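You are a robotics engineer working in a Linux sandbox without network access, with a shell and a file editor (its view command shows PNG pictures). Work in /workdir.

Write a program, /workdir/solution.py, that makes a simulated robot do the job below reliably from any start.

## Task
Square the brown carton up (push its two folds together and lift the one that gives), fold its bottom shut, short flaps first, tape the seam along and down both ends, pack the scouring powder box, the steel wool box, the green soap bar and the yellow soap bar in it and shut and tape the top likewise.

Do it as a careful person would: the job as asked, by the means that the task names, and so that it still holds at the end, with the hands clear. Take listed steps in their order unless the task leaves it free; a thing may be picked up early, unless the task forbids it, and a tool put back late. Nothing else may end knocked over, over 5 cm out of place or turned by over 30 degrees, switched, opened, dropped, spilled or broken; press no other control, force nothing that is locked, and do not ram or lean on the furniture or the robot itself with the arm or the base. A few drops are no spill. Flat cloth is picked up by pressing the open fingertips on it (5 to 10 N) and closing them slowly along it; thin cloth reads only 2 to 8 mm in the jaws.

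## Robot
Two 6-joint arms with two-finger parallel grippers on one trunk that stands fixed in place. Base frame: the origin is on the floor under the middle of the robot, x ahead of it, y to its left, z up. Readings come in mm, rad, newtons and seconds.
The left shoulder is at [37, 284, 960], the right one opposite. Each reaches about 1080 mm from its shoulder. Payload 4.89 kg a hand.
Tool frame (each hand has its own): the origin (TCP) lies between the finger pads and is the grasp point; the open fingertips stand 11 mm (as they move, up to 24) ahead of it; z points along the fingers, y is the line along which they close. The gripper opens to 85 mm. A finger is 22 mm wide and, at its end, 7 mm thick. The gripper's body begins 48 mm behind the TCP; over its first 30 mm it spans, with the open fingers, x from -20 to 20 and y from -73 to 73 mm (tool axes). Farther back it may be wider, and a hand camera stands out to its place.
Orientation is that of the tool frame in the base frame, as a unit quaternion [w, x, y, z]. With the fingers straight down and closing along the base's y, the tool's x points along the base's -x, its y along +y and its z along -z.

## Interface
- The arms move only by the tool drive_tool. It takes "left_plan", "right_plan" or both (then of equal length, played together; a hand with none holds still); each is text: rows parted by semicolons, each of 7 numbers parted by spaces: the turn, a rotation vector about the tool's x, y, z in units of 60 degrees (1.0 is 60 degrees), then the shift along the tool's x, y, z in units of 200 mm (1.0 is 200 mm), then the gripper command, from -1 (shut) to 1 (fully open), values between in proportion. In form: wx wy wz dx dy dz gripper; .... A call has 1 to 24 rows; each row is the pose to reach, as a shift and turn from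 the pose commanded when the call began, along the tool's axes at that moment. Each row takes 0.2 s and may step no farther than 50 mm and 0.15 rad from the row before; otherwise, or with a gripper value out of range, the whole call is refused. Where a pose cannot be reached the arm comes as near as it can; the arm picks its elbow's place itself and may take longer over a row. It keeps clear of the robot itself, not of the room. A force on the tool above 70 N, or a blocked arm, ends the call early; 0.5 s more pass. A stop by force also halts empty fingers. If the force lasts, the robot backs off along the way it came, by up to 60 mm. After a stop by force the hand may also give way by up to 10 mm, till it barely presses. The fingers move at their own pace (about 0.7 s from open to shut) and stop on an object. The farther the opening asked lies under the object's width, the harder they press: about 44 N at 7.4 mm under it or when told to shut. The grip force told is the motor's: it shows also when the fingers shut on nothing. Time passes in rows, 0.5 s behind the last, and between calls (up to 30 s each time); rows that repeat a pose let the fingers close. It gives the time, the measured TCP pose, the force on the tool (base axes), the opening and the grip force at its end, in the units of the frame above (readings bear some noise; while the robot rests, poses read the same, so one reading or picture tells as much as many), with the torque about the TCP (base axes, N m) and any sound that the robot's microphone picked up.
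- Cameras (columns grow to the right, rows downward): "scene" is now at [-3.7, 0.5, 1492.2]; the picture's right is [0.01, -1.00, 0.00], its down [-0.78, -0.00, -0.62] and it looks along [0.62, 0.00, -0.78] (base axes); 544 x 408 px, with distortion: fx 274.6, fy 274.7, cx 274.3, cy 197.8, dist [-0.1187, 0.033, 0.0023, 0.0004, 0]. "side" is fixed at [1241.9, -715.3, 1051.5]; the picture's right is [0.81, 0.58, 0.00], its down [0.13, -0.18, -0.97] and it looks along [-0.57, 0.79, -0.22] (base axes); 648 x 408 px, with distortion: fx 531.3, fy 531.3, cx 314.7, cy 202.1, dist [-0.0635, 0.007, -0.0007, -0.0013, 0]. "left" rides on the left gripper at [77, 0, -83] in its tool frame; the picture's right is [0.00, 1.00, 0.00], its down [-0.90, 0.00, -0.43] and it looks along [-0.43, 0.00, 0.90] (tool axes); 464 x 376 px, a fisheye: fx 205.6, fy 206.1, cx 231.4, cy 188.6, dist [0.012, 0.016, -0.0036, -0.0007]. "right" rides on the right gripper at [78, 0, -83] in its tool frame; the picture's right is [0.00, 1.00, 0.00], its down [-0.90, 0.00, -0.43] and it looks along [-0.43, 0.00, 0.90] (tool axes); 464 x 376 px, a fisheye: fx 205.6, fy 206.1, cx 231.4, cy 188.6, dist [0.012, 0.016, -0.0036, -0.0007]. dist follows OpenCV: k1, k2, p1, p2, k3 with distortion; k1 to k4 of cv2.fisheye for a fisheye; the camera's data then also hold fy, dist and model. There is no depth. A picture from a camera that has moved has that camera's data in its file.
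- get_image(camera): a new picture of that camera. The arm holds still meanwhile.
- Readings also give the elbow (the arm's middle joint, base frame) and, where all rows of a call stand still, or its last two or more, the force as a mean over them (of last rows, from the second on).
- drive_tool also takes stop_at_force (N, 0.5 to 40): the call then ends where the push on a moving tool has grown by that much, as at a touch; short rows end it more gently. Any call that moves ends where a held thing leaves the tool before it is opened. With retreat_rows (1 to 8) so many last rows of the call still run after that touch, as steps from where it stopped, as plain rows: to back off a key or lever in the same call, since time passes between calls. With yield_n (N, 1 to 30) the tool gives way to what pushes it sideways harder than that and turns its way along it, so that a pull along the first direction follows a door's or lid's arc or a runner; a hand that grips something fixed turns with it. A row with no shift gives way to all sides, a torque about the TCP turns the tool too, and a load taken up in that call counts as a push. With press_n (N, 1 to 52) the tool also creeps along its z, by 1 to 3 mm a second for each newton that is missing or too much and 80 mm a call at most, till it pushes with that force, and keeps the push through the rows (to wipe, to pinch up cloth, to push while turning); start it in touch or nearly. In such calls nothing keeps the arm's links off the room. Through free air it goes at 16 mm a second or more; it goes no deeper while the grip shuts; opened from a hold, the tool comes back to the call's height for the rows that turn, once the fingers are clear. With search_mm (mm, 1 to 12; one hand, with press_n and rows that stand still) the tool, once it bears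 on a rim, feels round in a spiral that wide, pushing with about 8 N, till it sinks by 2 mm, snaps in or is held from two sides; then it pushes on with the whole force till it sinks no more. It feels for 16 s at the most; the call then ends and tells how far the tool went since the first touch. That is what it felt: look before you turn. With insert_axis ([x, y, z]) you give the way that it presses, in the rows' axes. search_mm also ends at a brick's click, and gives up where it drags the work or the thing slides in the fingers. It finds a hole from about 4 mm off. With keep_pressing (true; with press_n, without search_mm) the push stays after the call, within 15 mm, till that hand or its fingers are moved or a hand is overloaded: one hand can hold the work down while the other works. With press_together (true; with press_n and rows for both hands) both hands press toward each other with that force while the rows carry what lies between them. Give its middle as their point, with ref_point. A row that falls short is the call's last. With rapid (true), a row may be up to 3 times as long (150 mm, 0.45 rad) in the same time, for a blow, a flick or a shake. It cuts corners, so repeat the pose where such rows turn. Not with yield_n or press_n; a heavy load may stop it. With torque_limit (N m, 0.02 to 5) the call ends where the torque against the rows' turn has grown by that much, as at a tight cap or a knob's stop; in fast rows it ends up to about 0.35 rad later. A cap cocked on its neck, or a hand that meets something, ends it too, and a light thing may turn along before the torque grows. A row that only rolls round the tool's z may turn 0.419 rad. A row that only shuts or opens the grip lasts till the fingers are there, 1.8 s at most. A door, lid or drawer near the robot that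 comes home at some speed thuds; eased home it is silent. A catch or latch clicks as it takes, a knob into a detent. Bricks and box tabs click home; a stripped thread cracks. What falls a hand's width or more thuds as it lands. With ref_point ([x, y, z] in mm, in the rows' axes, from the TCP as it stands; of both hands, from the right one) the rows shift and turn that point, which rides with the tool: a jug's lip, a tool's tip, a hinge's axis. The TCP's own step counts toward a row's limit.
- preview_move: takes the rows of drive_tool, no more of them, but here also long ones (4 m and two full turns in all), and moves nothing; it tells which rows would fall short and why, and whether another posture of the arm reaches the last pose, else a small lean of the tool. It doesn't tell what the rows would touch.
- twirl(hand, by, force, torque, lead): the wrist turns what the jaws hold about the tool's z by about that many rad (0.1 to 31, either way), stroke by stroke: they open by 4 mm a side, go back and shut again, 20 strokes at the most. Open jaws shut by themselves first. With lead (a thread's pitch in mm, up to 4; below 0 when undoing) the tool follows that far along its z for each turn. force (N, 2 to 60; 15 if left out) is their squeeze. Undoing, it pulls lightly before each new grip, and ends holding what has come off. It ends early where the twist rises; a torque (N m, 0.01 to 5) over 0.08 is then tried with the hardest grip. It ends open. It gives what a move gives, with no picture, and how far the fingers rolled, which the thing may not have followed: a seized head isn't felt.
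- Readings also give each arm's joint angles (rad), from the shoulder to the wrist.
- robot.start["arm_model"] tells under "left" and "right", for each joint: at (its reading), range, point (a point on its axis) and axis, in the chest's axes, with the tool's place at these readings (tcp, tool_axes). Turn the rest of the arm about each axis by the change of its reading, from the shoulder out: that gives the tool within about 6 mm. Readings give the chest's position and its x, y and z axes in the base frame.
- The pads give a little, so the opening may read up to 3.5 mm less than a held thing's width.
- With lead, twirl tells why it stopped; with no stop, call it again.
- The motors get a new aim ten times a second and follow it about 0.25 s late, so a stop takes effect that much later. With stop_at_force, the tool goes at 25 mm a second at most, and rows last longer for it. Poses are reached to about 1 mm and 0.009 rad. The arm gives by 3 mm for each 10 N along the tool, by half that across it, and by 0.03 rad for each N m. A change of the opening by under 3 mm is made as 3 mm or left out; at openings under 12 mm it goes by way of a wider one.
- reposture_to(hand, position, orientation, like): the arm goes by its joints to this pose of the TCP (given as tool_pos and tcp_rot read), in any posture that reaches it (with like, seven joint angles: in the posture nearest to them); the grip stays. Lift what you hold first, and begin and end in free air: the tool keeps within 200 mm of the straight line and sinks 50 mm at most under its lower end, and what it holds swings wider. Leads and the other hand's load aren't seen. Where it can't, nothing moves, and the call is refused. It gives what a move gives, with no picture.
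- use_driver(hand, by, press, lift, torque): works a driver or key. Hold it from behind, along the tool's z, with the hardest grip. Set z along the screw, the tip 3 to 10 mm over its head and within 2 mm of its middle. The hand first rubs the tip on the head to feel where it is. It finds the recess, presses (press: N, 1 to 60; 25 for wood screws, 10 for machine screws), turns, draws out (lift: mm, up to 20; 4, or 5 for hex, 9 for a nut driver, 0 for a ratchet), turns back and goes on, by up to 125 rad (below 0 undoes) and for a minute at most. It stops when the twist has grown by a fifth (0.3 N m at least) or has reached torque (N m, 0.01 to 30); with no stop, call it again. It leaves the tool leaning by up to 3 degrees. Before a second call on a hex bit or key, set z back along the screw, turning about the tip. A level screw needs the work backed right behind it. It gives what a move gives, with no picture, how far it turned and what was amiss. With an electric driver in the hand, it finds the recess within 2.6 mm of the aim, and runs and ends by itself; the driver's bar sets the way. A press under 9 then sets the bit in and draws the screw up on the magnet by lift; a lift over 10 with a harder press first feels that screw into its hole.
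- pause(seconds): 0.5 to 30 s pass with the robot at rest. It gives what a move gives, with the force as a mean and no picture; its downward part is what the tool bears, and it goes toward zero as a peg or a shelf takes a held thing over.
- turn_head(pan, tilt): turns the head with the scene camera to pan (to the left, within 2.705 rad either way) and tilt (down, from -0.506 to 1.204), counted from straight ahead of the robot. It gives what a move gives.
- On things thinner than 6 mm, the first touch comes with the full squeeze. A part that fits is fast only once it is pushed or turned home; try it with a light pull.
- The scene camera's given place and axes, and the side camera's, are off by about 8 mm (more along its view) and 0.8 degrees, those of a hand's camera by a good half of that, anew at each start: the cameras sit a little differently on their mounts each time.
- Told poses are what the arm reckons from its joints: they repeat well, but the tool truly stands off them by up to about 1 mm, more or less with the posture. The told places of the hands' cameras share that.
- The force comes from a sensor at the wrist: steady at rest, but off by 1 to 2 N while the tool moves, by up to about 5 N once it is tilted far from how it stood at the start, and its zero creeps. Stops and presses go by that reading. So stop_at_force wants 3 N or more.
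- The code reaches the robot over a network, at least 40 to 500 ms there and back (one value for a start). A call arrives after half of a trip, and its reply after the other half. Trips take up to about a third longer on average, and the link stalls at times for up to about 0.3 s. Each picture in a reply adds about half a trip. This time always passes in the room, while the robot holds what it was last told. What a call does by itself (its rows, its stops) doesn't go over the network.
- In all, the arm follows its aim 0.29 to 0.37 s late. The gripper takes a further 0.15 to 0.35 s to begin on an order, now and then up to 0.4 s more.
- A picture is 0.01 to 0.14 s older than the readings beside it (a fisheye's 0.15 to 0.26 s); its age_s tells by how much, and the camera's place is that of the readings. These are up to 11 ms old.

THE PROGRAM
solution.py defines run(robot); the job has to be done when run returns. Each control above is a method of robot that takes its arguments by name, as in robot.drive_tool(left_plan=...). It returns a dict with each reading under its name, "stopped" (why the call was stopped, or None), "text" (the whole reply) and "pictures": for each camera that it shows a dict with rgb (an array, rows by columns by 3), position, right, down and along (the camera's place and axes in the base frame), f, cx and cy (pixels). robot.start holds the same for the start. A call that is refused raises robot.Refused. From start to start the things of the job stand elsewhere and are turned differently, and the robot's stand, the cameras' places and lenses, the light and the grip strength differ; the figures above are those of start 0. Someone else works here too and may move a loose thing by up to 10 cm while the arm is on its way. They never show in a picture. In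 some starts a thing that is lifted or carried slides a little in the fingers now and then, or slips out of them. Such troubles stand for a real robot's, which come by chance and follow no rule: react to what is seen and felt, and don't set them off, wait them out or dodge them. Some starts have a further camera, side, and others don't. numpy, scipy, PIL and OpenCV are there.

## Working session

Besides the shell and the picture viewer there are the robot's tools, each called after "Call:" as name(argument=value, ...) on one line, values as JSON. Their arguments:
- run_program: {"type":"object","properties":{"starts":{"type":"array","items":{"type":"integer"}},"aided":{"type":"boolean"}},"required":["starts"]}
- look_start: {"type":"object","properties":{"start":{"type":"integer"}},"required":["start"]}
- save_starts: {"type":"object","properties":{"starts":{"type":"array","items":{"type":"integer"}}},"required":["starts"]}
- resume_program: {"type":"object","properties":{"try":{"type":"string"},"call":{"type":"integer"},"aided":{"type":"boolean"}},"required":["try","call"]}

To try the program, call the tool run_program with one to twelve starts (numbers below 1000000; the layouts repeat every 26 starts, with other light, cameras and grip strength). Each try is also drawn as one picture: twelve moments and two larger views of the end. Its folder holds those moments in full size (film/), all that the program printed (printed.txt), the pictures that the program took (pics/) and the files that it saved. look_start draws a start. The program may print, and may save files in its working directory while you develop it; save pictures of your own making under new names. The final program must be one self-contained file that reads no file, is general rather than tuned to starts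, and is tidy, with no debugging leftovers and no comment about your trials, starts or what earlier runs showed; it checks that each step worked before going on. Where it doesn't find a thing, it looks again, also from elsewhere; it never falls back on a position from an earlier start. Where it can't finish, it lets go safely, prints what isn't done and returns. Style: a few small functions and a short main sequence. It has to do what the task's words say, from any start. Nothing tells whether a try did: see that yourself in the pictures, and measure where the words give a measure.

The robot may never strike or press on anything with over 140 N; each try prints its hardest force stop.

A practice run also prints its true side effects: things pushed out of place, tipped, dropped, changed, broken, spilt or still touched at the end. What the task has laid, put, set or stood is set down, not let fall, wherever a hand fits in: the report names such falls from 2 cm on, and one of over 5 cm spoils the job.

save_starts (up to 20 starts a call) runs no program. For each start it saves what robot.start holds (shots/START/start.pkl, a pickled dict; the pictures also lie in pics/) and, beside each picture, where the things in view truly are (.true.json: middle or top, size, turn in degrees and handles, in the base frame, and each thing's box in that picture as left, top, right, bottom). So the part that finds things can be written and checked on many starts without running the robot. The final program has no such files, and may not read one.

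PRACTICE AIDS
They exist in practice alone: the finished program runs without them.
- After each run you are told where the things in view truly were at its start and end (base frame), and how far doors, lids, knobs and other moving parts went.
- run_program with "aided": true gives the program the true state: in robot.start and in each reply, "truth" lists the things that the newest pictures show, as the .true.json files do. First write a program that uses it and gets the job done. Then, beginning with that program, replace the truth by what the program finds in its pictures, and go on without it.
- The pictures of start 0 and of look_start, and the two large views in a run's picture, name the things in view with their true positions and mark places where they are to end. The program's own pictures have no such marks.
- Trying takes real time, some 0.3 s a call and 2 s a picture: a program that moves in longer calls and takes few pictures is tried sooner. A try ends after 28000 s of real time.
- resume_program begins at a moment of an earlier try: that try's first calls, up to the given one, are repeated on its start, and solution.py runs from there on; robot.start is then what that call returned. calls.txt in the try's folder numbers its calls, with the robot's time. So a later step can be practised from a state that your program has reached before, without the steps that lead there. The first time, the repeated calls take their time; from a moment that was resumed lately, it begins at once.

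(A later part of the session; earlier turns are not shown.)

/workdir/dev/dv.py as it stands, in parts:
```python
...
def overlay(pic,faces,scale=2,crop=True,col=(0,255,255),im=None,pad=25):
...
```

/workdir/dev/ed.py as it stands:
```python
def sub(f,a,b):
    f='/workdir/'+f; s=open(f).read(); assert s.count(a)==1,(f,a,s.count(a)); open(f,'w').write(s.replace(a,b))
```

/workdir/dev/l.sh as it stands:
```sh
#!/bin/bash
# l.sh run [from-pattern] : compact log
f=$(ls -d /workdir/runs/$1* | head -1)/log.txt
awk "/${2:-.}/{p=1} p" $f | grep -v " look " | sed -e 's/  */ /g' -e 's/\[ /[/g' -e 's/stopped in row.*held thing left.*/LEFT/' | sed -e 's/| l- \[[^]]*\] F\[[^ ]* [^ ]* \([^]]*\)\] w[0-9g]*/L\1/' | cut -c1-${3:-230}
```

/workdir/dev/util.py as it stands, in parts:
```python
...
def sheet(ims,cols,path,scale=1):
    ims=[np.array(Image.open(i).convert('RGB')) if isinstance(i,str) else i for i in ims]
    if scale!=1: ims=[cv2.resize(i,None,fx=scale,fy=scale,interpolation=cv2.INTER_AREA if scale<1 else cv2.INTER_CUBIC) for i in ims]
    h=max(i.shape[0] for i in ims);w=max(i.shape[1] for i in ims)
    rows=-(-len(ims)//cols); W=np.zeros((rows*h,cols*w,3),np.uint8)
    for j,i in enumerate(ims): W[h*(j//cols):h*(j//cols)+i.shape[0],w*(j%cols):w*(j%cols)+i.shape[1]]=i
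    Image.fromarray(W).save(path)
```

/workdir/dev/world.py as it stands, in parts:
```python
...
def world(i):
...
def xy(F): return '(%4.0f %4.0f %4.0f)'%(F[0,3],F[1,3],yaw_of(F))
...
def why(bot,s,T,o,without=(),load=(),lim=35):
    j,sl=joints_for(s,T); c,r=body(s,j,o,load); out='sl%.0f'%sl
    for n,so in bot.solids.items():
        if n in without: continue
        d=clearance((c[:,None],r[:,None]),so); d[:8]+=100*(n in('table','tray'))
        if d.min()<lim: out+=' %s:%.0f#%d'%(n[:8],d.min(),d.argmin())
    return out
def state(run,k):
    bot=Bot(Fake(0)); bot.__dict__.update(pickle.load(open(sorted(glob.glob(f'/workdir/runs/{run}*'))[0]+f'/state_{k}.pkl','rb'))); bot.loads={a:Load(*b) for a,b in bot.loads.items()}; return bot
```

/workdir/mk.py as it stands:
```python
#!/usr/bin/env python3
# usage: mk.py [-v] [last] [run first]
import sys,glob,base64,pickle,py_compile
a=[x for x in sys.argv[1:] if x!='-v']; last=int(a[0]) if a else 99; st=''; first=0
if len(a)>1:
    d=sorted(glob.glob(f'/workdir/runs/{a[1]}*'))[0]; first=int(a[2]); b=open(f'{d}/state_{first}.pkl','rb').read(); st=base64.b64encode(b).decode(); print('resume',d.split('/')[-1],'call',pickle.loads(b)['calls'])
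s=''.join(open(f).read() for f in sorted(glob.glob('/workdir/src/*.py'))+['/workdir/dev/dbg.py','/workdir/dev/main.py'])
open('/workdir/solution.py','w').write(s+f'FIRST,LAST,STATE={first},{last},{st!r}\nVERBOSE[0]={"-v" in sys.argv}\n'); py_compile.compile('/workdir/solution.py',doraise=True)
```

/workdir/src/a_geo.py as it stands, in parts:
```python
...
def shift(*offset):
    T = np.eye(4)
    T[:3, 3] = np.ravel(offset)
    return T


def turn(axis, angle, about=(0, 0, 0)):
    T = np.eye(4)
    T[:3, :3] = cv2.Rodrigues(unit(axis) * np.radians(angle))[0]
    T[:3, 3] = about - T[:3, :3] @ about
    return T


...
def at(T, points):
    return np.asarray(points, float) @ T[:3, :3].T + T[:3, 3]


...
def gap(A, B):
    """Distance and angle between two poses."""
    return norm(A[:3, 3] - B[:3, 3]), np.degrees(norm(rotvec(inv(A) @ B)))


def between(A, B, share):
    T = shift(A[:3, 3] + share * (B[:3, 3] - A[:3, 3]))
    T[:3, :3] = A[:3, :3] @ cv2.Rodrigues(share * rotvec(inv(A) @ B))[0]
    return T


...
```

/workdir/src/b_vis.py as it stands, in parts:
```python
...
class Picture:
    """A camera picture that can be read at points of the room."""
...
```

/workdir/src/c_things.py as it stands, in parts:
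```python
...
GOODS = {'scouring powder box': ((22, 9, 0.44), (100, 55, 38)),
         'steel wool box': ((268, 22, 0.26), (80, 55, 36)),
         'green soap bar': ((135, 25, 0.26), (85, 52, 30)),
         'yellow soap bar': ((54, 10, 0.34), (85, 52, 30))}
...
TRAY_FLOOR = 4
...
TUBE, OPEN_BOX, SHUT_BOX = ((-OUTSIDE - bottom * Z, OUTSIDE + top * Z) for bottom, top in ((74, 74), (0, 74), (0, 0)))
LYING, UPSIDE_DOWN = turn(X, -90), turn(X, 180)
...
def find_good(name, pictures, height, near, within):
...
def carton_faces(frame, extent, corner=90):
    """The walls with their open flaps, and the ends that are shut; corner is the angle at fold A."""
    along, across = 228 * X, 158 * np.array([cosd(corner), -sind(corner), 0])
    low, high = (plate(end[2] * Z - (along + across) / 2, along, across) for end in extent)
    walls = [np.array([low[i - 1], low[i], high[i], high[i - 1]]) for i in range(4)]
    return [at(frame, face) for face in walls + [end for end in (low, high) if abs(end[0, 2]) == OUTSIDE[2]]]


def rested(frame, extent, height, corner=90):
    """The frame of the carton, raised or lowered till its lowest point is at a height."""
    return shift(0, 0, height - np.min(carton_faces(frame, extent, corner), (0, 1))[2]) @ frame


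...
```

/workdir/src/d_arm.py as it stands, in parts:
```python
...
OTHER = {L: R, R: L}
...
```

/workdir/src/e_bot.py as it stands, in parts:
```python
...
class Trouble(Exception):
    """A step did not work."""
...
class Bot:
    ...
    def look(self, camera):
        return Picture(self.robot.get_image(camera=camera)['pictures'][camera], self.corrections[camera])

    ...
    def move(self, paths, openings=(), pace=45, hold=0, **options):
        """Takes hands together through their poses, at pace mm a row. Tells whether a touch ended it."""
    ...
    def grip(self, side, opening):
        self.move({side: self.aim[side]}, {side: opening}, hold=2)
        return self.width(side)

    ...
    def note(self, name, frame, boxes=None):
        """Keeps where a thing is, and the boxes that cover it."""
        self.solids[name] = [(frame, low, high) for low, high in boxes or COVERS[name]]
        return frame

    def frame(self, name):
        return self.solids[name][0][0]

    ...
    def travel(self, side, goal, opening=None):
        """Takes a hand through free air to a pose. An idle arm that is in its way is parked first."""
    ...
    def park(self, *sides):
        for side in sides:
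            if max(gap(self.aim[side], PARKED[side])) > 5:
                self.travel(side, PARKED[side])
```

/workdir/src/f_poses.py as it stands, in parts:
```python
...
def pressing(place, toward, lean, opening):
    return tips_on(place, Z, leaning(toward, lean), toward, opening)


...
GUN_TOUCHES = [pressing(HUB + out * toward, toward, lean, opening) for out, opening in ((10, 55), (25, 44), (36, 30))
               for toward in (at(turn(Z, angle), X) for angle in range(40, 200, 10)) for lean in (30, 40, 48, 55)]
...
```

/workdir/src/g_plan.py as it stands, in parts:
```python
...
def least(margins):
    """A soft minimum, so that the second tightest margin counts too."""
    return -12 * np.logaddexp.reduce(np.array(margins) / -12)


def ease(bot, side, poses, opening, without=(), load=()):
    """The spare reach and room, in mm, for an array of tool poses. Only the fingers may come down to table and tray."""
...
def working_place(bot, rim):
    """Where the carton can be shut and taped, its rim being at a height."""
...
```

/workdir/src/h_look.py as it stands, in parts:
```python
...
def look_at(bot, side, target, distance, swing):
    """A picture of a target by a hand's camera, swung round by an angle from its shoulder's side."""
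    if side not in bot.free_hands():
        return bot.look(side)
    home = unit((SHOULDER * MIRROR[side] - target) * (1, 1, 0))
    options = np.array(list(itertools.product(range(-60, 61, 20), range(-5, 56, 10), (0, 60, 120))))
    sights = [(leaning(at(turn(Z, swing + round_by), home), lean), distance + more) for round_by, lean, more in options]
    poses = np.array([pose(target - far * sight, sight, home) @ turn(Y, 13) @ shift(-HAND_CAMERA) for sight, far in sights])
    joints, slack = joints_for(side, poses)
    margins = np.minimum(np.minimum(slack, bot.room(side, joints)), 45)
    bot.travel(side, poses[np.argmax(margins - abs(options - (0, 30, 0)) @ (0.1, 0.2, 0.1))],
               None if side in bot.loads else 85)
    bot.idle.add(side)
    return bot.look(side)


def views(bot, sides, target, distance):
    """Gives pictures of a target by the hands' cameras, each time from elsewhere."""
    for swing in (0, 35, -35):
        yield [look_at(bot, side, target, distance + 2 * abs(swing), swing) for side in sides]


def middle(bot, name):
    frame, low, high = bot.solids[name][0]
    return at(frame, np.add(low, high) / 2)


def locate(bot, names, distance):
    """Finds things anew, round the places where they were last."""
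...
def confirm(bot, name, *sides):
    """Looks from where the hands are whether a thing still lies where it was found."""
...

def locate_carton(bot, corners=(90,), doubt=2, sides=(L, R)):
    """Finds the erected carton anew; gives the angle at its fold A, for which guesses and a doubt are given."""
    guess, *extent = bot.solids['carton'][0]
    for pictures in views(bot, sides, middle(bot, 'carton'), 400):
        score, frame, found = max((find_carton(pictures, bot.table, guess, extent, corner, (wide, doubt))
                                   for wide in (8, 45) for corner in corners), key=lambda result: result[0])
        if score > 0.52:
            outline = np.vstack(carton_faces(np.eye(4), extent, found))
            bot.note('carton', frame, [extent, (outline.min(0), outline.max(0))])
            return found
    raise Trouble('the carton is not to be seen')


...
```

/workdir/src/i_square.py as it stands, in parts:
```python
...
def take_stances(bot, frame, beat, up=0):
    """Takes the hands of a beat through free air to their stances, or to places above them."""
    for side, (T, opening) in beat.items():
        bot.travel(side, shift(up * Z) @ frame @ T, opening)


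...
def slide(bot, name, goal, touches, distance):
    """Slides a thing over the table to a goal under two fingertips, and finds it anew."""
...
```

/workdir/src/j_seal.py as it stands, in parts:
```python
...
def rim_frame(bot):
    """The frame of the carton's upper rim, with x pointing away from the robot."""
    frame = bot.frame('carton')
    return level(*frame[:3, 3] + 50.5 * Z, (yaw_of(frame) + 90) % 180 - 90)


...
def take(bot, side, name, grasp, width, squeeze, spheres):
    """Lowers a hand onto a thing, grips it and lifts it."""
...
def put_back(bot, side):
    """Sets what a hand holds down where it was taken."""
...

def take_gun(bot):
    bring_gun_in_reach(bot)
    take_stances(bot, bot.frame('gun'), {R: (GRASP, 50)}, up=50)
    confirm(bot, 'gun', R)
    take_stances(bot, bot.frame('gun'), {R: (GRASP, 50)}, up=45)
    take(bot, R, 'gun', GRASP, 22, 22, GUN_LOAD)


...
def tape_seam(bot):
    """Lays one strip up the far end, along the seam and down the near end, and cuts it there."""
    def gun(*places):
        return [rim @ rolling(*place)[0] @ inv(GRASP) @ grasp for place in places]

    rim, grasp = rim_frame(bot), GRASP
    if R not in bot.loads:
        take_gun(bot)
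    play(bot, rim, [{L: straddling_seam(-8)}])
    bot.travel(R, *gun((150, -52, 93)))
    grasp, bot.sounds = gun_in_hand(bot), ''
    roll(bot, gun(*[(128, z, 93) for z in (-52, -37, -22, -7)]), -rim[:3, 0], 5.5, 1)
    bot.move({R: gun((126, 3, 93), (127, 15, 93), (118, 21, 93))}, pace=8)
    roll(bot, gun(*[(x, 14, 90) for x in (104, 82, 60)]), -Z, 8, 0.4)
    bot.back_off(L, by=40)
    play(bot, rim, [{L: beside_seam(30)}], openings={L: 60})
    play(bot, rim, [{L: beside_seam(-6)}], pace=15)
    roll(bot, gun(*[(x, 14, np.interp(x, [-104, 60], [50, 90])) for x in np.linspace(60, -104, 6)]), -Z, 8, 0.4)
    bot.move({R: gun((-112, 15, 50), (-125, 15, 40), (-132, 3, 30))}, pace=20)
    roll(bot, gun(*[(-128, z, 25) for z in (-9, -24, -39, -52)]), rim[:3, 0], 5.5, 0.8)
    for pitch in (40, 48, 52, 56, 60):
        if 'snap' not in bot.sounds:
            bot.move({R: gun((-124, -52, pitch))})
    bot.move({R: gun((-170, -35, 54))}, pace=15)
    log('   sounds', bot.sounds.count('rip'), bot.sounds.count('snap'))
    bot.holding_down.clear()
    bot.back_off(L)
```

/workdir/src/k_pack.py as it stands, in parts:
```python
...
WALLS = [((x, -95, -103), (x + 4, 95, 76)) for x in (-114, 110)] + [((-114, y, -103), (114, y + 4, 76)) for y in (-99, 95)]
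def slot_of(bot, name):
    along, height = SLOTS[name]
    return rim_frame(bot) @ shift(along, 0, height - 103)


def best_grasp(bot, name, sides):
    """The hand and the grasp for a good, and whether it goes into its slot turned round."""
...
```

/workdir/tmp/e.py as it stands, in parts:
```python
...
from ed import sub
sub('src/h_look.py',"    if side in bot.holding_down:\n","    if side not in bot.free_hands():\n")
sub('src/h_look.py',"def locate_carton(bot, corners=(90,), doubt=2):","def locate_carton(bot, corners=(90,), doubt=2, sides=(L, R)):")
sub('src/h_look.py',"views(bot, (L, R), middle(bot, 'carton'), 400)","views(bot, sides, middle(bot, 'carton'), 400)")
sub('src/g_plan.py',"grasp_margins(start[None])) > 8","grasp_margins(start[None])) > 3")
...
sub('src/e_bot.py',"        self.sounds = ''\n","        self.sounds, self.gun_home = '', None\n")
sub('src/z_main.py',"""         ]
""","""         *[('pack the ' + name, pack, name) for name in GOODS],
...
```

Call:
resume_program(try="047_start0", call=252, aided=true)

```text
start 0: the program crashed; ended at 724 s after 35 calls; force stops 0; side effects: wool box is still touched; picture: runs/049_start0/film.png
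truly, at the start (base frame, mm): brown carton middle [721.0, -1.0, 740.0], turned -21.0 degrees; scouring powder box middle [392.0, 129.0, 761.0], turned -12.0 degrees; brown carton inside top [705.0, -42.0, 816.0], turned -21.0 degrees; steel wool box middle [490.0, 111.0, 760.0], turned -8.0 degrees; green soap bar middle [368.0, 8.0, 757.0], turned -9.0 degrees; yellow soap bar middle [467.0, -11.0, 757.0], turned -14.0 degrees; brown carton back bottom flap middle [829.0, -137.0, 749.0], turned to 0.0 degrees (shut 90.0, open 0.0); blue tray middle [429.0, 59.0, 744.0], turned -11.0 degrees; brown carton front bottom flap middle [689.0, -84.0, 740.0], turned to 0.0 degrees (shut 90.0, open 0.0); brown carton right bottom flap middle [863.0, -146.0, 742.0], turned to -0.0 degrees (shut 90.0, open 0.0); brown carton left bottom flap middle [658.0, -67.0, 746.0], turned to 0.0 degrees (shut 90.0, open 0.0); checked towel middle [518.0, 438.0, 763.0], its own corners [[431.0, 485.0, 739.0], [526.0, 427.0, 739.0], [617.0, 388.0, 739.0], [498.0, 525.0, 739.0]], 23% lying open; brown carton left top flap middle [719.0, 91.0, 746.0], turned to 0.0 degrees (shut 90.0, open 0.0); brown carton left wall middle [688.0, 12.0, 746.0], turned to 2.0 degrees (shut 90.0, open 0.0); brown carton front top flap middle [753.0, 82.0, 740.0], turned to 0.0 degrees (shut 90.0, open 0.0); brown carton back wall middle [861.0, -55.0, 749.0], turned to 178.0 degrees (shut 90.0, open 0.0)
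truly, at the end (base frame, mm): brown carton middle [696.0, -113.0, 790.0], turned 153.0 degrees; scouring powder box middle [708.0, -30.0, 764.0], turned 63.0 degrees; brown carton inside top [731.0, -45.0, 746.0], turned 153.0 degrees; steel wool box middle [773.0, -63.0, 949.0], turned 62.0 degrees; green soap bar middle [368.0, 8.0, 757.0], turned -9.0 degrees; yellow soap bar middle [467.0, -11.0, 757.0], turned -14.0 degrees; brown carton left top flap middle [832.0, -97.0, 875.0], turned to 0.0 degrees (shut 90.0, open 0.0); brown carton back top flap middle [769.0, 21.0, 879.0], turned to 1.1 degrees (shut 90.0, open 0.0); brown carton front top flap middle [696.0, -112.0, 879.0], turned to 0.6 degrees (shut 90.0, open 0.0); brown carton right top flap middle [633.0, 6.0, 875.0], turned to 0.2 degrees (shut 90.0, open 0.0); brown carton left wall middle [832.0, -97.0, 790.0], turned to 91.3 degrees (shut 90.0, open 0.0); brown carton back wall middle [770.0, 22.0, 790.0], turned to 88.7 degrees (shut 90.0, open 0.0); brown carton left bottom flap middle [799.0, -78.0, 743.0], turned to 89.9 degrees (shut 90.0, open 0.0); brown carton right wall middle [633.0, 6.0, 790.0], turned to 91.3 degrees (shut 90.0, open 0.0); brown carton back bottom flap middle [752.0, -12.0, 740.0], turned to 90.2 degrees (shut 90.0, open 0.0); brown carton front bottom flap middle [713.0, -79.0, 740.0], turned to 90.2 degrees (shut 90.0, open 0.0)
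truly, parts that move: brown carton back bottom flap turns from 90 (shut) to 0 (open) degrees: 0 at the start, 0 to 90.3 on the way, 90.2 at the end; brown carton front bottom flap turns from 90 (shut) to 0 (open) degrees: 0 at the start, 0 to 90.2 on the way, 90.2 at the end; brown carton right bottom flap turns from 90 (shut) to 0 (open) degrees: -0 at the start, -0 to 89.9 on the way, 89.9 at the end; brown carton left bottom flap turns from 90 (shut) to 0 (open) degrees: 0 at the start, 0 to 90 on the way, 89.9 at the end; brown carton left top flap turns from 90 (shut) to 0 (open) degrees: 0 at the start, 0 to 0 on the way, 0 at the end; brown carton left wall turns from 90 (shut) to 0 (open) degrees: 2 at the start, 2 to 91.3 on the way, 91.3 at the end; brown carton front top flap turns from 90 (shut) to 0 (open) degrees: 0 at the start, 0 to 0.8 on the way, 0.6 at the end; brown carton back wall turns from 90 (shut) to 0 (open) degrees: 178 at the start, 88.7 to 178 on the way, 88.7 at the end
   RETRY 282 pack the steel wool box does not go down into the carton
Traceback (most recent call last):
  File "solution.py", line 1566, in run
    try: PERFORM(bot, step, *arguments)
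         ~~~~~~~^^^^^^^^^^^^^^^^^^^^^^^
  File "solution.py", line 1474, in perform
    return step(bot, *arguments)
  File "solution.py", line 1399, in pack
    locate(bot, [name], 300)
    ~~~~~~^^^^^^^^^^^^^^^^^^
  File "solution.py", line 1023, in locate
    target = middle(bot, names[0])
  File "solution.py", line 1017, in middle
    frame, low, high = bot.solids[name][0]
                       ~~~~~~~~~~^^^^^^
KeyError: 'steel wool box'
```

```bash
cd /workdir && dev/l.sh 049 "STEP 12" 200; ls runs/049_start0 runs/049_start0/film
```

```text
STEP 12 pack the scouring powder box call 252 t=642
#253 t=645 | l9 [368 151 968] F[0.6 1.3 0.4] w85 
 find scouring powder box 0.84 (394 128 78.3) e(2 -0 0.3)
 grasp right (0, 15, 180, 180) 9
#255 t=648 | l7 [440 330 1090] F[-0.1 1.1 -0.8] w85 
#256 t=650 | r10 [392 123 840] F[-0.9 0.4 -0.3] w75 
 find scouring powder box 0.74 (392 130 77.6) e(0 1 -0.4)
 grasp right (0, 15, 180, 180) 9
#258 t=652 | r1 [390 124 816] F[-0.9 0.7 0. ] w75 
#259 t=654 | r2 [390 124 770] F[-0.3 0.7 0. ] w75 
#260 t=656 | r3 [390 124 771] F[-0.4 1. 0. ] w54g10 
#261 t=658 | r6 [390 124 821] F[-0.8 0.7 -2.5] w54g10 
#262 t=664 | r11 [697 -24 973] F[-0.7 0.6 -2.4] w54g10 
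 carton 0.77 [751.4 -51.5 790.7] corner 91.3 91.3 e [18.6 -6. 0.7] babo=90 frbo=90 lebo=90 ribo=90
 carton 0.77 [751.1 -51.6 790.7] corner 91.4 91.3 e [18.4 -6.1 0.7] babo=90 frbo=90 lebo=90 ribo=90
#264 t=666 | r1 [712 -31 973] F[-0.2 0.9 -2.4] w54g10 
#265 t=674 | r5 [712 -32 774] F[-0.4 0.7 -2.3] w54g10 touch 
 set at -3.4
#266 t=676 | r3 [712 -32 774] F[-0.5 0.6 -0.3] w64 
#267 t=678 | r9 [713 -32 974] F[-0.5 0.5 -0.8] w64 
STEP 13 pack the steel wool box call 268 t=678
#269 t=681 | l6 [463 130 967] F[-0.8 2. -0.1] w85 
 find steel wool box 0.77 (493 110 82.4) e(3 -0 0.4)
 grasp right (0, 15, 0, 180) 12
#271 t=683 | l6 [440 331 1090] F[-0.2 1.6 -0.5] w85 
#272 t=692 | r24 [611 90 950] F[-0.7 0.1 -0.1] w75 
#273 t=695 | r16 [493 115 843] F[-0.5 0. -0.6] w75 
 find steel wool box 0.80 (490 111 81.7) e(-0 -1 -0.3)
 grasp right (0, 15, 0, 180) 12
#275 t=697 | r1 [491 115 818] F[-0.9 -0.2 -0.3] w75 
#276 t=699 | r2 [490 115 773] F[-0.7 -0.3 -0.4] w75 
#277 t=702 | r3 [490 115 774] F[-0.6 -0.3 0. ] w54g6 
#278 t=704 | r6 [490 115 823] F[-0.3 -0.1 -1.3] w54g6 
#279 t=710 | r12 [796 -74 974] F[-0.9 -0.2 -0.8] w54g6 
 carton 0.66 [732.6 -40.8 790.7] corner 91.8 91.3 e [-0.4 4.7 0.7] babo=90 frbo=90 lebo=90
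 carton 0.68 [731.1 -40.3 790.7] corner 93.1 91.3 e [-1.9 5.2 0.7] babo=90 frbo=90 lebo=90
#281 t=712 | r1 [774 -63 975] F[-1.1 0. -0.3] w54g6 
#282 t=719 | r5 [775 -64 815] F[-0.8 0. -0.9] w54g6 touch 
 set at 37.6
 RETRY 282 pack the steel wool box does not go down into the carton
#283 t=720 | l3 [440 330 1090] F[-0.9 1.9 0.2] w85 
#284 t=721 | l1 [429 337 1111] F[0.1 1.7 -0.4] w85 
#285 t=722 | l1 [429 337 1111] F[-0.5 1.7 -0.4] w85 
#286 t=723 | r1 [769 -61 839] F[-0.5 0. -0.6] w54g6 
#287 t=724 | r3 [769 -61 969] F[-0.8 0. -0.8] w54g6 
runs/049_start0:
calls.txt
carton_263.pkl
carton_280.pkl
film
film.png
log.txt
look_254_left.pkl
look_257_right.pkl
look_263_right.pkl
look_268_right.pkl
look_270_left.pkl
look_274_right.pkl
look_280_right.pkl
pics
printed.txt
solution.py
state_12.pkl
state_13.pkl

runs/049_start0/film:
00_516s.png
01_545s.png
02_545s.png
03_576s.png
04_610s.png
05_610s.png
06_642s.png
07_642s.png
08_676s.png
09_719s.png
10_719s.png
11_724s.png
```

View /workdir/runs/049_start0/film.png

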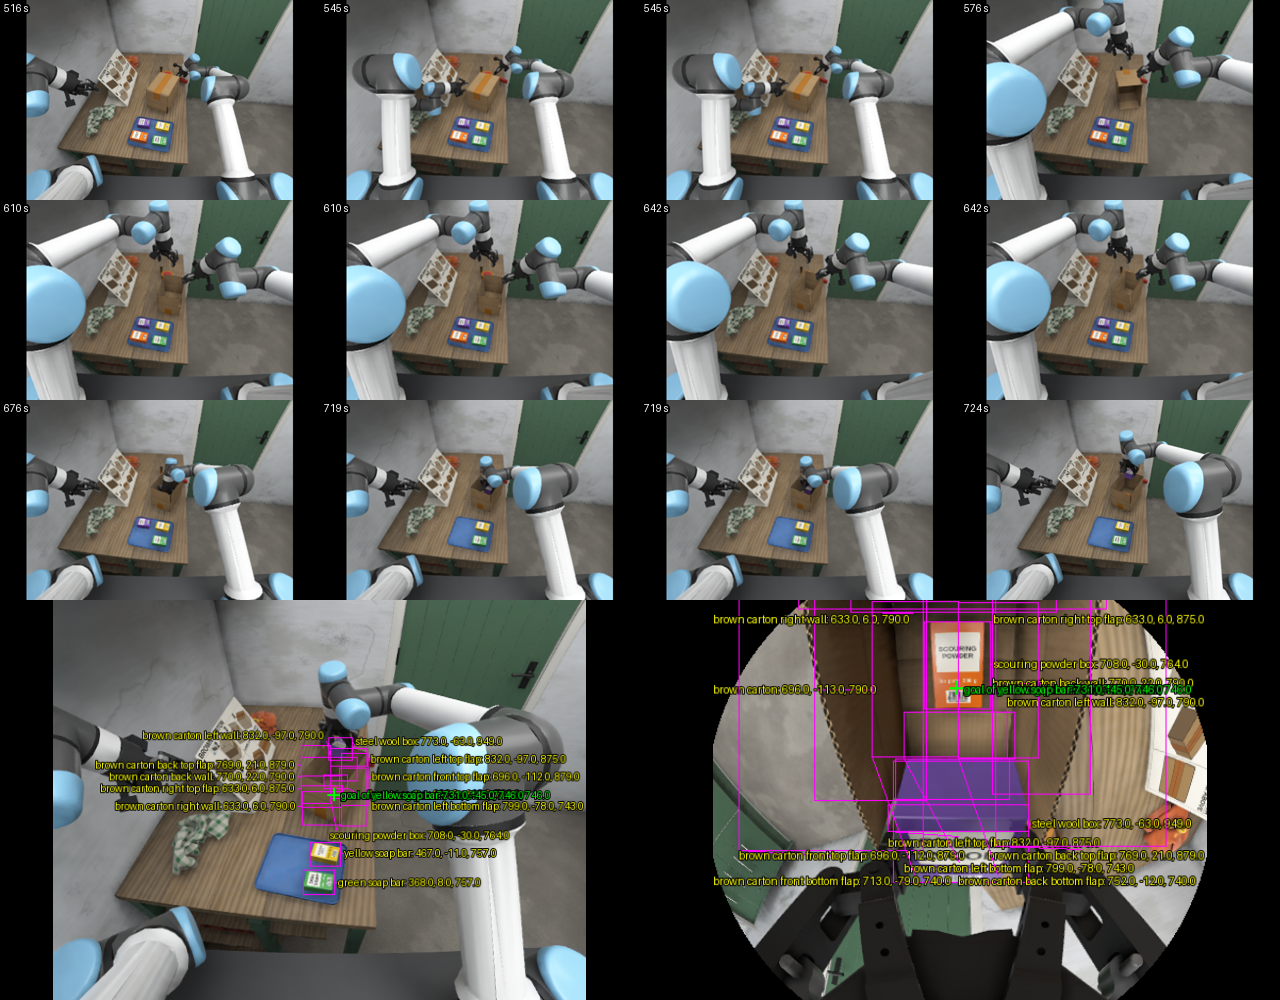

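```bash
cd /workdir && cat dev/show.py dev/dv.py; ls runs/049_start0/pics; python3 dev/show.py 049 3 1 right:1 right:2 right:3 right:4 2>&1 | tail -3
```

```text
import sys; sys.path.insert(0,'/workdir/dev')
from util import *
# usage: show.py run cols scale sel...   sel: cam:idx (idx python index or slice)
run=sys.argv[1]
if run=='last': run=sorted(glob.glob('/workdir/runs/*'))[-1]
else: run=sorted(glob.glob(f'/workdir/runs/{run}*'))[-1]
ims=[]
for s in sys.argv[4:]:
    cam,idx=s.split(':',1); crop=None
    if '@' in idx: idx,crop=idx.split('@'); crop=list(map(int,crop.split(',')))
    fs=sorted(glob.glob(f'{run}/film/*.png')) if cam=='film' else sorted(glob.glob(f'{run}/pics/*_{cam}.png'),key=lambda f:int(f.split('/')[-1].split('_')[0]))
    r=eval(f'fs[{idx}]'); r=r if isinstance(r,list) else [r]
    for f in r:
        im=np.array(Image.open(f).convert('RGB'))
        if crop: im=im[crop[1]:crop[3],crop[0]:crop[2]].copy()
        im=cv2.resize(im,None,fx=float(sys.argv[3]),fy=float(sys.argv[3]),interpolation=cv2.INTER_AREA if float(sys.argv[3])<1 else cv2.INTER_CUBIC)
        cv2.putText(im,f.split('/')[-1][:-4],(3,12),0,0.4,(0,255,255),1); ims.append(im)
sheet(ims,int(sys.argv[2]),'/workdir/tmp/a.png')
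import sys,json,glob,pickle,time
sys.path.insert(0,'/workdir/dev')
from util import truth,start,loadpic,sheet,plane
for _f in sorted(glob.glob('/workdir/src/*.py')): exec(compile(open(_f).read(),_f,'exec'))
np.set_printoptions(precision=2,suppress=True,linewidth=200)
def overlay(pic,faces,scale=2,crop=True,col=(0,255,255),im=None,pad=25):
    if im is None: im=cv2.resize(np.asarray(pic.data['rgb']),None,fx=scale,fy=scale,interpolation=cv2.INTER_CUBIC)
    counts=np.concatenate([np.ceil(norm(f-np.roll(f,-1,0),axis=1)/4)+1 for f in faces]).astype(int)
    P,_,M=edge_points(faces,counts); P=P[~hidden(P+2.5*unit(M-P),pic.eye,faces)]
    uv=pic.project(P); uv=(uv[(uv>0).all(1)]+.5)*scale-.5
    for u,v in uv: cv2.circle(im,(int(round(u)),int(round(v))),0 if scale<2 else 1,col,-1)
    if crop and len(uv):
        a=np.maximum(uv.min(0)-pad,0).astype(int); b=(uv.max(0)+pad).astype(int); im=im[a[1]:b[1],a[0]:b[0]]
    return im
def tool(r,s):
    T=shift(r[s+'_tool_pos']); T[:3,:3]=Rotation.from_quat(r[s+'_tcp_rot'],scalar_first=True).as_matrix(); return T
def fitsize(im,w,h):
    s=min(w/im.shape[1],h/im.shape[0]); return cv2.resize(im,None,fx=s,fy=s,interpolation=cv2.INTER_AREA if s<1 else cv2.INTER_CUBIC)
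302_right.json
302_right.png
305_left.json
305_left.png
308_right.json
308_right.png
314_right.json
314_right.png
320_right.json
320_right.png
322_left.json
322_left.png
326_right.json
326_right.png
332_right.json
332_right.png
```

```bash
cd /workdir && cat > dev/cshow.py <<'E'
exec(open('/workdir/dev/dv.py').read())
ims=[]
for a in sys.argv[1:]:
    run,n=a.split(':'); d=sorted(glob.glob(f'/workdir/runs/{run}*'))[0]
    ps,args,r,T=pickle.load(open(f'{d}/carton_{n}.pkl','rb'))
    for data,eye in ps:
        p=Picture(data); p.eye=eye
        ims.append(overlay(p,carton_faces(r[1],args[2],r[2]),1.3,False))
sheet(ims,2,'/workdir/tmp/a.png')
E
python3 dev/cshow.py 049:263 049:280
```

```text
(no output)
```

View /workdir/tmp/a.png

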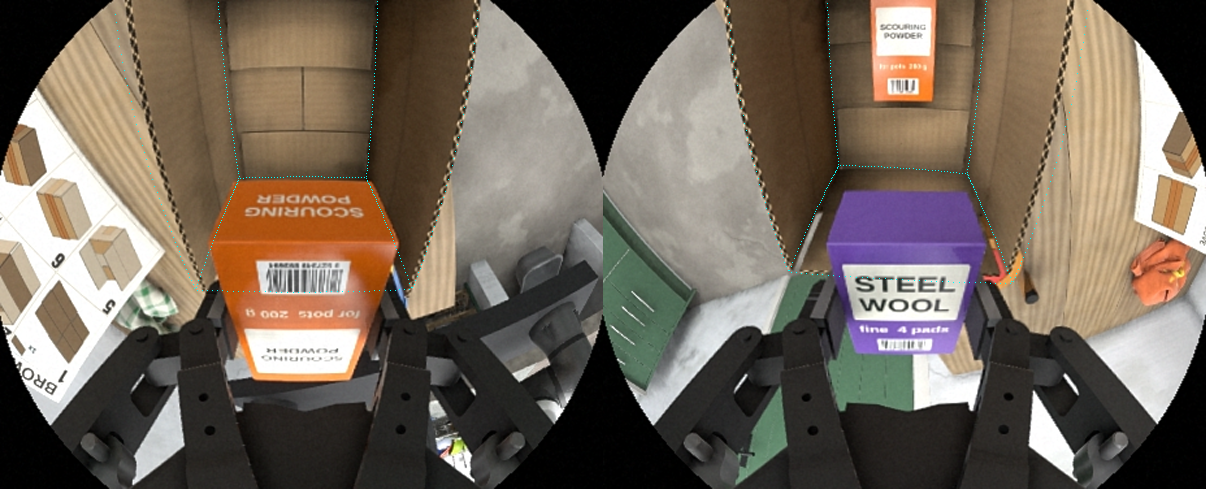

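```bash
cd /workdir && ls dev tmp | tr '\n' ' '; cat dev/ed.py; cat > tmp/t1.py <<'E'
exec(open('/workdir/dev/world.py').read())
def log(*a,**k): pass
bot=state('049',13)
r=pickle.load(open('runs/049_start0/look_268_right.pkl','rb'))
p=Picture(r['pictures']['right'],bot.corrections[R])
n='scouring powder box'
s=slot_of(bot,n)
sc,F=find_good(n,[p],s[2,3]-4,s[:3,3],60); print(sc,xy(F),xy(s))
for i in (0,1,9,10,18,19,20,25,3):
    bot,w=world(i); f=bot.frame('flat carton'); del bot.solids['flat carton']
    bot.note('carton',f@shift(110,0,79)@LYING,[OPEN_BOX])
    K=rested(working_place(bot,103),OPEN_BOX,bot.table); bot.note('carton',K,[OPEN_BOX])
    print(i,xy(K))
    for n in GOODS:
        side,g,t=best_grasp(bot,n,(L,R))
        bot.note('walls', rim_frame(bot), WALLS)
        print('  ',n[:6],side[0],xy(bot.frame(n)),' | '.join(why(bot,side,shift(up*Z)@F@g,65,[n,'carton'],lim=20) for F in (bot.frame(n),slot_of(bot,n)@t) for up in (0,100,200)))
        del bot.solids['walls'],bot.solids[n]
E
python3 tmp/t1.py
```

```text
dev: cshow.py dbg.py dv.py e1.py e10.py e11.py e12.py e13.py e14.py e15.py e2.py e3.py e4.py e5.py e6.py e7.py e8.py e9.py ed.py l.sh lib0.py main.py show.py util.py world.py x1.py x2.py x3.py x4.py  tmp: a.png c.py draw.py e.py f.py g.py goodcases.pkl o1.txt o2.txt p1.py p2.py p3.py p4.py p5.py p6.py p7.py p8.py p9.py r.py sc0.png sc18.png sc9.png solids0.pkl solids1.pkl solids11.pkl solids14.pkl solids15.pkl solids18.pkl solids21.pkl solids25.pkl solids4.pkl solids6.pkl solids8.pkl solids9.pkl spots.pkl t.py tab.py worlds.pkl def sub(f,a,b):
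    f='/workdir/'+f; s=open(f).read(); assert s.count(a)==1,(f,a,s.count(a)); open(f,'w').write(s.replace(a,b))
0.8052063 ( 710  -29  151) ( 709  -29  -28)
0 ( 734  -46  -27)
   scouri r ( 392  129   78) sl169 | sl169 | sl169 | sl137 | sl123 | sl92
   steel  r ( 490  111   82) sl113 | sl113 | sl113 | sl162 walls:17#18 | sl149 | sl123
   green  r ( 368    8   81) sl107 | sl107 | sl107 | sl136 | sl113 | sl77
   yellow r ( 467  -11   76) sl118 | sl118 | sl118 | sl159 walls:19#18 | sl141 | sl110
1 ( 771 -164  -21)
   scouri r ( 678  153   42) sl149 | sl139 | sl115 | sl81 | sl81 | sl81
   steel  r ( 746   80   46) sl142 walls:16#28 | sl132 | sl108 | sl180 walls:17#18 | sl169 | sl142
   green  r ( 587   68   45) sl213 | sl213 | sl213 | sl81 | sl81 | sl81
   yellow r ( 656   -5   40) sl42 walls:12#8 | sl42 walls:13#8 | sl42 | sl88 walls:17#18 | sl88 | sl88
9 ( 764 -142  -17)
   scouri l ( 899  143    2) sl74 | sl60 | sl34 | sl100 walls:-6#13 | sl86 | sl58
   steel  l ( 905   43    6) sl77 | sl69 | sl47 | sl58 robot:6#21 walls:9#30 | sl49 robot:15#21 walls:17#16 | sl28 robot:20#21
   green  r ( 776  136    5) sl73 robot:9#21 walls:19#28 | sl62 | sl39 | sl75 | sl75 | sl75
   yellow r ( 781   36    0) sl127 walls:-0#9 | sl116 walls:5#9 | sl91 | sl175 walls:19#18 | sl157 | sl124
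10 ( 732 -144  -26)
   scouri l ( 884  152   -2) sl91 | sl77 | sl50 | sl127 walls:-6#13 | sl111 | sl83
   steel  l ( 882   52    2) sl105 | sl96 | sl73 | sl83 robot:9#21 walls:10#30 | sl73 walls:17#16 | sl51
   green  r ( 760  154    1) sl85 robot:4#21 walls:5#28 | sl75 | sl53 | sl99 walls:13#16 | sl99 | sl94
   yellow r ( 758   54   -4) sl132 walls:15#9 | sl120 walls:18#9 | sl94 | sl204 walls:19#18 | sl184 | sl150
18 ( 792 -118  -18)
   scouri l ( 931  171    4) sl51 | sl38 | sl13 | sl94 walls:-6#13 | sl80 | sl53
   steel  l ( 940   71    8) sl56 | sl48 | sl26 | sl51 robot:13#21 walls:9#29 | sl42 robot:18#21 walls:17#16 | sl21
   green  l ( 808  160    7) sl174 | sl160 | sl132 | sl100 walls:-5#17 | sl82 | sl51
   yellow r ( 816   61    2) sl85 walls:3#9 | sl74 walls:7#9 | sl51 | sl140 walls:19#18 | sl122 | sl91
19 ( 788 -105  -20)
   scouri l ( 902  192   -1) sl86 | sl74 | sl48 | sl107 walls:-6#13 | sl94 | sl67
   steel  l ( 902   92    3) sl104 | sl96 | sl74 | sl63 robot:17#21 walls:10#30 | sl55 walls:17#16 | sl34
   green  l ( 778  191    2) sl206 | sl190 | sl160 | sl104 walls:-4#12 | sl85 | sl53
   yellow r ( 778   91   -3) sl95 robot:20#21 walls:5#9 | sl84 walls:9#9 | sl61 | sl139 walls:19#18 | sl122 | sl92
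20 ( 784 -128  -17)
   scouri l ( 940  149   -4) sl47 | sl35 | sl11 | sl103 walls:-9#13 | sl89 | sl63
   steel  l ( 935   49    0) sl57 | sl48 | sl27 | sl51 robot:10#21 walls:9#30 | sl42 robot:16#21 walls:17#16 | sl20 robot:19#21
   green  l ( 816  155   -1) sl167 | sl153 | sl124 | sl99 walls:-5#17 | sl81 | sl50
   yellow r ( 811   55   -6) sl87 walls:8#9 | sl75 walls:12#9 | sl51 | sl151 walls:19#18 | sl132 | sl101
25 ( 795 -140  -17)
   scouri l ( 924  146    6) sl59 | sl47 | sl23 | sl87 robot:17#21 walls:-9#13 | sl74 | sl49
   steel  l ( 935   46   10) sl73 | sl73 | sl62 | sl22 robot:8#21 walls:6#31 | sl22 robot:19#21 | sl22
   green  r ( 800  131    9) sl60 robot:10#21 walls:17#28 | sl49 robot:18#21 | sl27 | sl74 | sl74 | sl53
   yellow r ( 812   32    4) sl87 walls:-4#9 | sl75 walls:2#9 | sl50 | sl128 walls:7#18 | sl109 | sl77
3 ( 760 -147  -23)
   scouri r ( 602  150   44) sl195 | sl195 | sl169 | sl94 | sl94 | sl94
   steel  r ( 672   79   48) sl202 | sl192 | sl165 | sl184 walls:17#18 | sl173 | sl146
   green  r ( 514   62   47) sl184 | sl192 | sl203 | sl94 | sl94 | sl93
   yellow r ( 585   -9   42) sl187 | sl195 | sl216 | sl182 walls:19#18 | sl165 | sl133
```

```bash
cd /workdir && cat > src/k_pack.py <<'E'
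# ---------------------------------------------------------------- packing

# The goods go in two stacks on the carton's middle line: distance along it, and height over the table.
SLOTS = dict(zip(GOODS, ((48, 8), (48, 46), (-56, 8), (-56, 38))))
WALLS = ([((x, -95, -103), (x + 4, 95, 76)) for x in (-114, 110)]
         + [((-114, y, -103), (114, y + 4, 76)) for y in (-99, 95)])


def slot_of(bot, name):
    along, height = SLOTS[name]
    return rim_frame(bot) @ shift(along, 0, height - 103)


def best_grasp(bot, name, sides):
    """The hand and the grasp for a good, and whether it goes into its slot turned round."""
    options = list(itertools.product(range(-18, 19, 6), range(-35, 36, 5), (0, 180), (0, 180)))
    grasps = np.array([turn(Z, flip) @ shift(along, 0, 10) @ pressing((0, 0, 0), X, lean, 55)[0]
                       for along, lean, flip, _ in options])
    turns = np.array([turn(Z, option[3]) for option in options])
    stations = ([(shift(up * Z) @ bot.frame(name), 'walls') for up in (0, 70)]
                + [(shift(up * Z) @ slot_of(bot, name) @ turns, 'carton') for up in (0, 100, 200)])
    bot.note('walls', rim_frame(bot), WALLS)
    margins = [least([ease(bot, side, frame @ grasps, 65, [name, left_out]) for frame, left_out in stations])
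               for side in sides]
    del bot.solids['walls']
    merits = np.minimum(margins, 12) + np.divide(margins, 4) - abs(np.array(options)) @ (0.15, 0.05, 0, 0)
    hand, best = divmod(merits.argmax(), len(options))
    log('   grasp', sides[hand], options[best], '%.0f' % margins[hand][best])
    return sides[hand], grasps[best], turns[best]


def take_good(bot, name):
    """Picks a good up; gives the hand, and the pose of its tool in the frame of the good's slot."""
    length, width, height = GOODS[name][1]
    locate(bot, [name], 300)
    side, grasp, _ = best_grasp(bot, name, (L, R))
    take_stances(bot, bot.frame(name), {side: (grasp, width + 20)}, up=70)
    confirm(bot, name, side)
    side, grasp, turned = best_grasp(bot, name, [side])
    take_stances(bot, bot.frame(name), {side: (grasp, width + 20)}, up=45)
    spheres = np.c_[at(inv(grasp), [(x * (length / 2 - 22), 0, height / 2) for x in (-1, 1)]), [35, 35]]
    take(bot, side, name, grasp, width, 2.5, spheres)
    return side, turned @ grasp


def pack(bot, name):
    side, grasp = take_good(bot, name)
    over = shift((205 - SLOTS[name][1]) * Z)
    bot.travel(side, over @ slot_of(bot, name) @ grasp)
    locate_carton(bot)
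    bot.park(OTHER[side])
    slot = slot_of(bot, name)
    bot.move({side: over @ slot @ grasp})
    bot.move({side: shift(-15 * Z) @ slot @ grasp}, stop_at_force=4)
    log('   set at %.1f' % (bot.aim[side] - slot @ grasp)[2, 3])
    if gap(bot.aim[side], slot @ grasp)[0] > 12:
        raise Trouble(f'the {name} does not go down into the carton')
    del bot.loads[side]
    bot.note(name, slot)
    bot.grip(side, bot.width(side) + 10)
    bot.move({side: over @ slot @ grasp}, pace=25)
    bot.idle.add(side)
    score = find_good(name, [bot.look(side)], slot[2, 3] - TRAY_FLOOR, slot[:3, 3], 30)[0]
    log('   packed %.2f' % score)
    if score < 0.4:
        raise Trouble(f'the {name} does not lie in the carton')


def return_gun(bot):
    """Slides the tape gun back to where it lay at first."""
    locate(bot, ['gun'], 300)
    for _ in range(3):
        distance, angle = gap(bot.frame('gun'), bot.gun_home)
        log('   gun from home %.0f %.0f' % (distance, angle))
        if distance < 35 and angle < 20:
            return
        goal = between(bot.gun_home, bot.frame('gun'), min(20 / distance, 10 / (angle + 1)))
        slide(bot, 'gun', goal, GUN_TOUCHES, 300)
    raise Trouble('the tape gun is not back in its place')


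E
python3 - <<'E'
exec(open('/workdir/dev/ed.py').read())
sub('src/h_look.py',"def locate_carton(bot, corners=(90,), doubt=2, sides=(L, R)):","def locate_carton(bot, corners=(90,), doubt=2):")
sub('src/h_look.py',"views(bot, sides, middle(bot, 'carton'), 400)","views(bot, (L, R), middle(bot, 'carton'), 400)")
sub('src/z_main.py','''        bot.idle.add(side)


def perform''','''        bot.idle.add(side)
    for side in list(bot.loads):
        put_back(bot, side)


def perform''')
sub('src/j_seal.py','''    if R not in bot.loads:
        take_gun(bot)
''','''    take_gun(bot)
''')
E
cat > tmp/t1.py <<'E'
exec(open('/workdir/dev/world.py').read())
def log(*a,**k): print(*a,end=' ')
for i in (0,1,4,6,21,9,10,18,19,20,25):
    bot,w=world(i); f=bot.frame('flat carton'); del bot.solids['flat carton']
    bot.note('carton',f@shift(110,0,79)@LYING,[OPEN_BOX])
    K=rested(working_place(bot,103),OPEN_BOX,bot.table); bot.note('carton',K,[OPEN_BOX])
    print(i,xy(K))
    for n in GOODS:
        side,g,t=best_grasp(bot,n,(L,R))
        bot.note('walls', rim_frame(bot), WALLS)
        print(n[:6],' | '.join(why(bot,side,shift(up*Z)@F@g,65,[n,o],lim=15) for F,o in ((bot.frame(n),'walls'),(slot_of(bot,n)@t,'carton')) for up in (0,100)))
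        del bot.solids['walls']; bot.note(n,slot_of(bot,n))
E
python3 tmp/t1.py
```

```text
0 ( 734  -46  -27)
   grasp right (0, 15, 180, 0) 9 scouri sl169 | sl169 | sl165 | sl153
   grasp left (0, 15, 0, 180) 13 steel  sl128 | sl141 | sl121 | sl105
   grasp right (18, 5, 0, 0) 5 green  sl116 | sl116 | sl147 steel wo:13#16 walls:10#18 | sl145
   grasp right (0, 15, 0, 0) 13 yellow sl118 | sl118 | sl138 | sl120
1 ( 771 -164  -21)
   grasp right (0, 15, 180, 0) 8 scouri sl149 | sl139 | sl185 | sl173
   grasp right (0, 10, 180, 0) 7 steel  sl121 | sl109 | sl165 walls:13#18 | sl147
   grasp right (18, 5, 180, 180) 5 green  sl211 | sl211 | sl89 steel wo:13#16 walls:10#18 | sl89
   grasp right (-18, -25, 180, 0) 5 yellow sl60 | sl45 | sl101 | sl80
4 ( 729 -133  -30)
   grasp right (0, 15, 180, 0) 9 scouri sl142 | sl152 | sl210 | sl196
   grasp right (0, 15, 0, 180) 14 steel  sl137 | sl137 | sl207 | sl187
   grasp right (18, 5, 0, 0) 5 green  sl134 | sl148 | sl133 steel wo:13#16 walls:10#18 | sl133
   grasp right (0, 15, 0, 0) 13 yellow sl146 | sl146 | sl124 | sl124
6 ( 758  -54  -26)
   grasp right (0, 15, 180, 0) 9 scouri sl177 | sl184 | sl148 | sl136
   grasp right (0, 15, 0, 180) 13 steel  sl147 | sl147 | sl145 | sl127
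   grasp right (18, 5, 0, 0) 5 green  sl160 | sl160 | sl136 steel wo:13#16 walls:10#18 | sl128
   grasp right (0, 15, 0, 0) 13 yellow sl155 | sl155 | sl123 | sl101
21 ( 730 -116  -26)
   grasp right (0, 15, 180, 0) 9 scouri sl133 | sl143 | sl203 | sl191
   grasp right (0, 15, 0, 180) 14 steel  sl133 | sl133 | sl200 | sl182
   grasp right (18, 5, 0, 0) 5 green  sl125 | sl140 | sl124 steel wo:13#16 walls:10#18 | sl124
   grasp right (0, 15, 0, 0) 13 yellow sl143 | sl143 | sl116 | sl116
9 ( 764 -142  -17)
   grasp left (0, 20, 180, 0) -4 scouri sl121 | sl112 | sl58 robot:6#21 walls:9#30 | sl49 robot:15#21
   grasp left (-12, -30, 0, 0) 3 steel  sl60 | sl60 | sl26 robot:15#21 | sl26
   grasp right (6, 10, 180, 180) -6 green  sl60 robot:8#21 | sl48 | sl79 steel wo:5#16 walls:10#18 | sl79
   grasp right (0, 15, 180, 180) 3 yellow sl127 | sl116 | sl76 | sl76
10 ( 732 -144  -26)
   grasp left (0, 20, 180, 0) 0 scouri sl140 | sl131 | sl83 robot:9#21 walls:10#30 | sl73
   grasp left (0, 20, 180, 0) 6 steel  sl100 | sl91 | sl81 robot:15#21 walls:13#16 | sl66
   grasp right (-18, -20, 0, 180) -6 green  sl93 robot:8#21 carton:5#28 | sl89 | sl157 steel wo:4#10 walls:3#16 | sl137
   grasp right (12, 10, 180, 180) 9 yellow sl125 | sl112 | sl110 | sl110
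18 ( 792 -118  -18)
   grasp left (0, 20, 180, 0) -3 scouri sl99 | sl90 | sl51 robot:13#21 walls:9#29 | sl42
   grasp left (-6, 25, 180, 0) 1 steel  sl61 | sl54 | sl61 walls:13#16 | sl49
   grasp left (6, 5, 180, 0) -9 green  sl159 | sl144 | sl96 walls:-8#13 | sl82
   grasp right (0, 15, 180, 180) 3 yellow sl85 | sl74 | sl85 | sl85
19 ( 788 -105  -20)
   grasp left (0, 20, 180, 0) -0 scouri sl135 | sl127 | sl63 walls:10#30 | sl55
   grasp left (-6, 25, 180, 0) 4 steel  sl109 | sl103 | sl74 walls:13#16 | sl63
   grasp left (6, 5, 180, 0) -9 green  sl200 | sl185 | sl109 walls:-8#13 | sl96
   grasp right (0, 15, 180, 180) 5 yellow sl95 | sl84 | sl95 | sl94
20 ( 784 -128  -17)
   grasp left (0, 20, 180, 0) -4 scouri sl87 | sl78 | sl51 robot:10#21 walls:9#30 | sl42
   grasp left (-6, 25, 180, 0) -0 steel  sl62 | sl56 | sl61 robot:13#21 walls:13#16 | sl49
   grasp left (6, 5, 180, 0) -9 green  sl151 | sl136 | sl95 walls:-8#13 | sl80
   grasp right (12, 10, 180, 180) 8 yellow sl80 | sl67 | sl82 | sl82
25 ( 795 -140  -17)
   grasp left (-18, -25, 0, 0) -5 scouri sl38 | sl38 | sl23 robot:8#21 walls:9#29 | sl23
   grasp left (-12, -30, 0, 0) -2 steel  sl72 | sl72 | sl22 robot:12#21 | sl22
   grasp right (6, 10, 180, 180) -6 green  sl46 robot:10#21 | sl35 | sl79 steel wo:5#16 walls:10#18 | sl79
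   grasp right (0, 15, 180, 180) 0 yellow sl106 carton:14#9 | sl95 | sl75 | sl75
```

```bash
cd /workdir && sed -i 's/((48, 8), (48, 46), (-56, 8), (-56, 38))/((50, 8), (50, 46), (-53, 8), (-53, 38))/' src/k_pack.py && ./mk.py 99 047 12
```

```text
resume 047_start0 call 252
```

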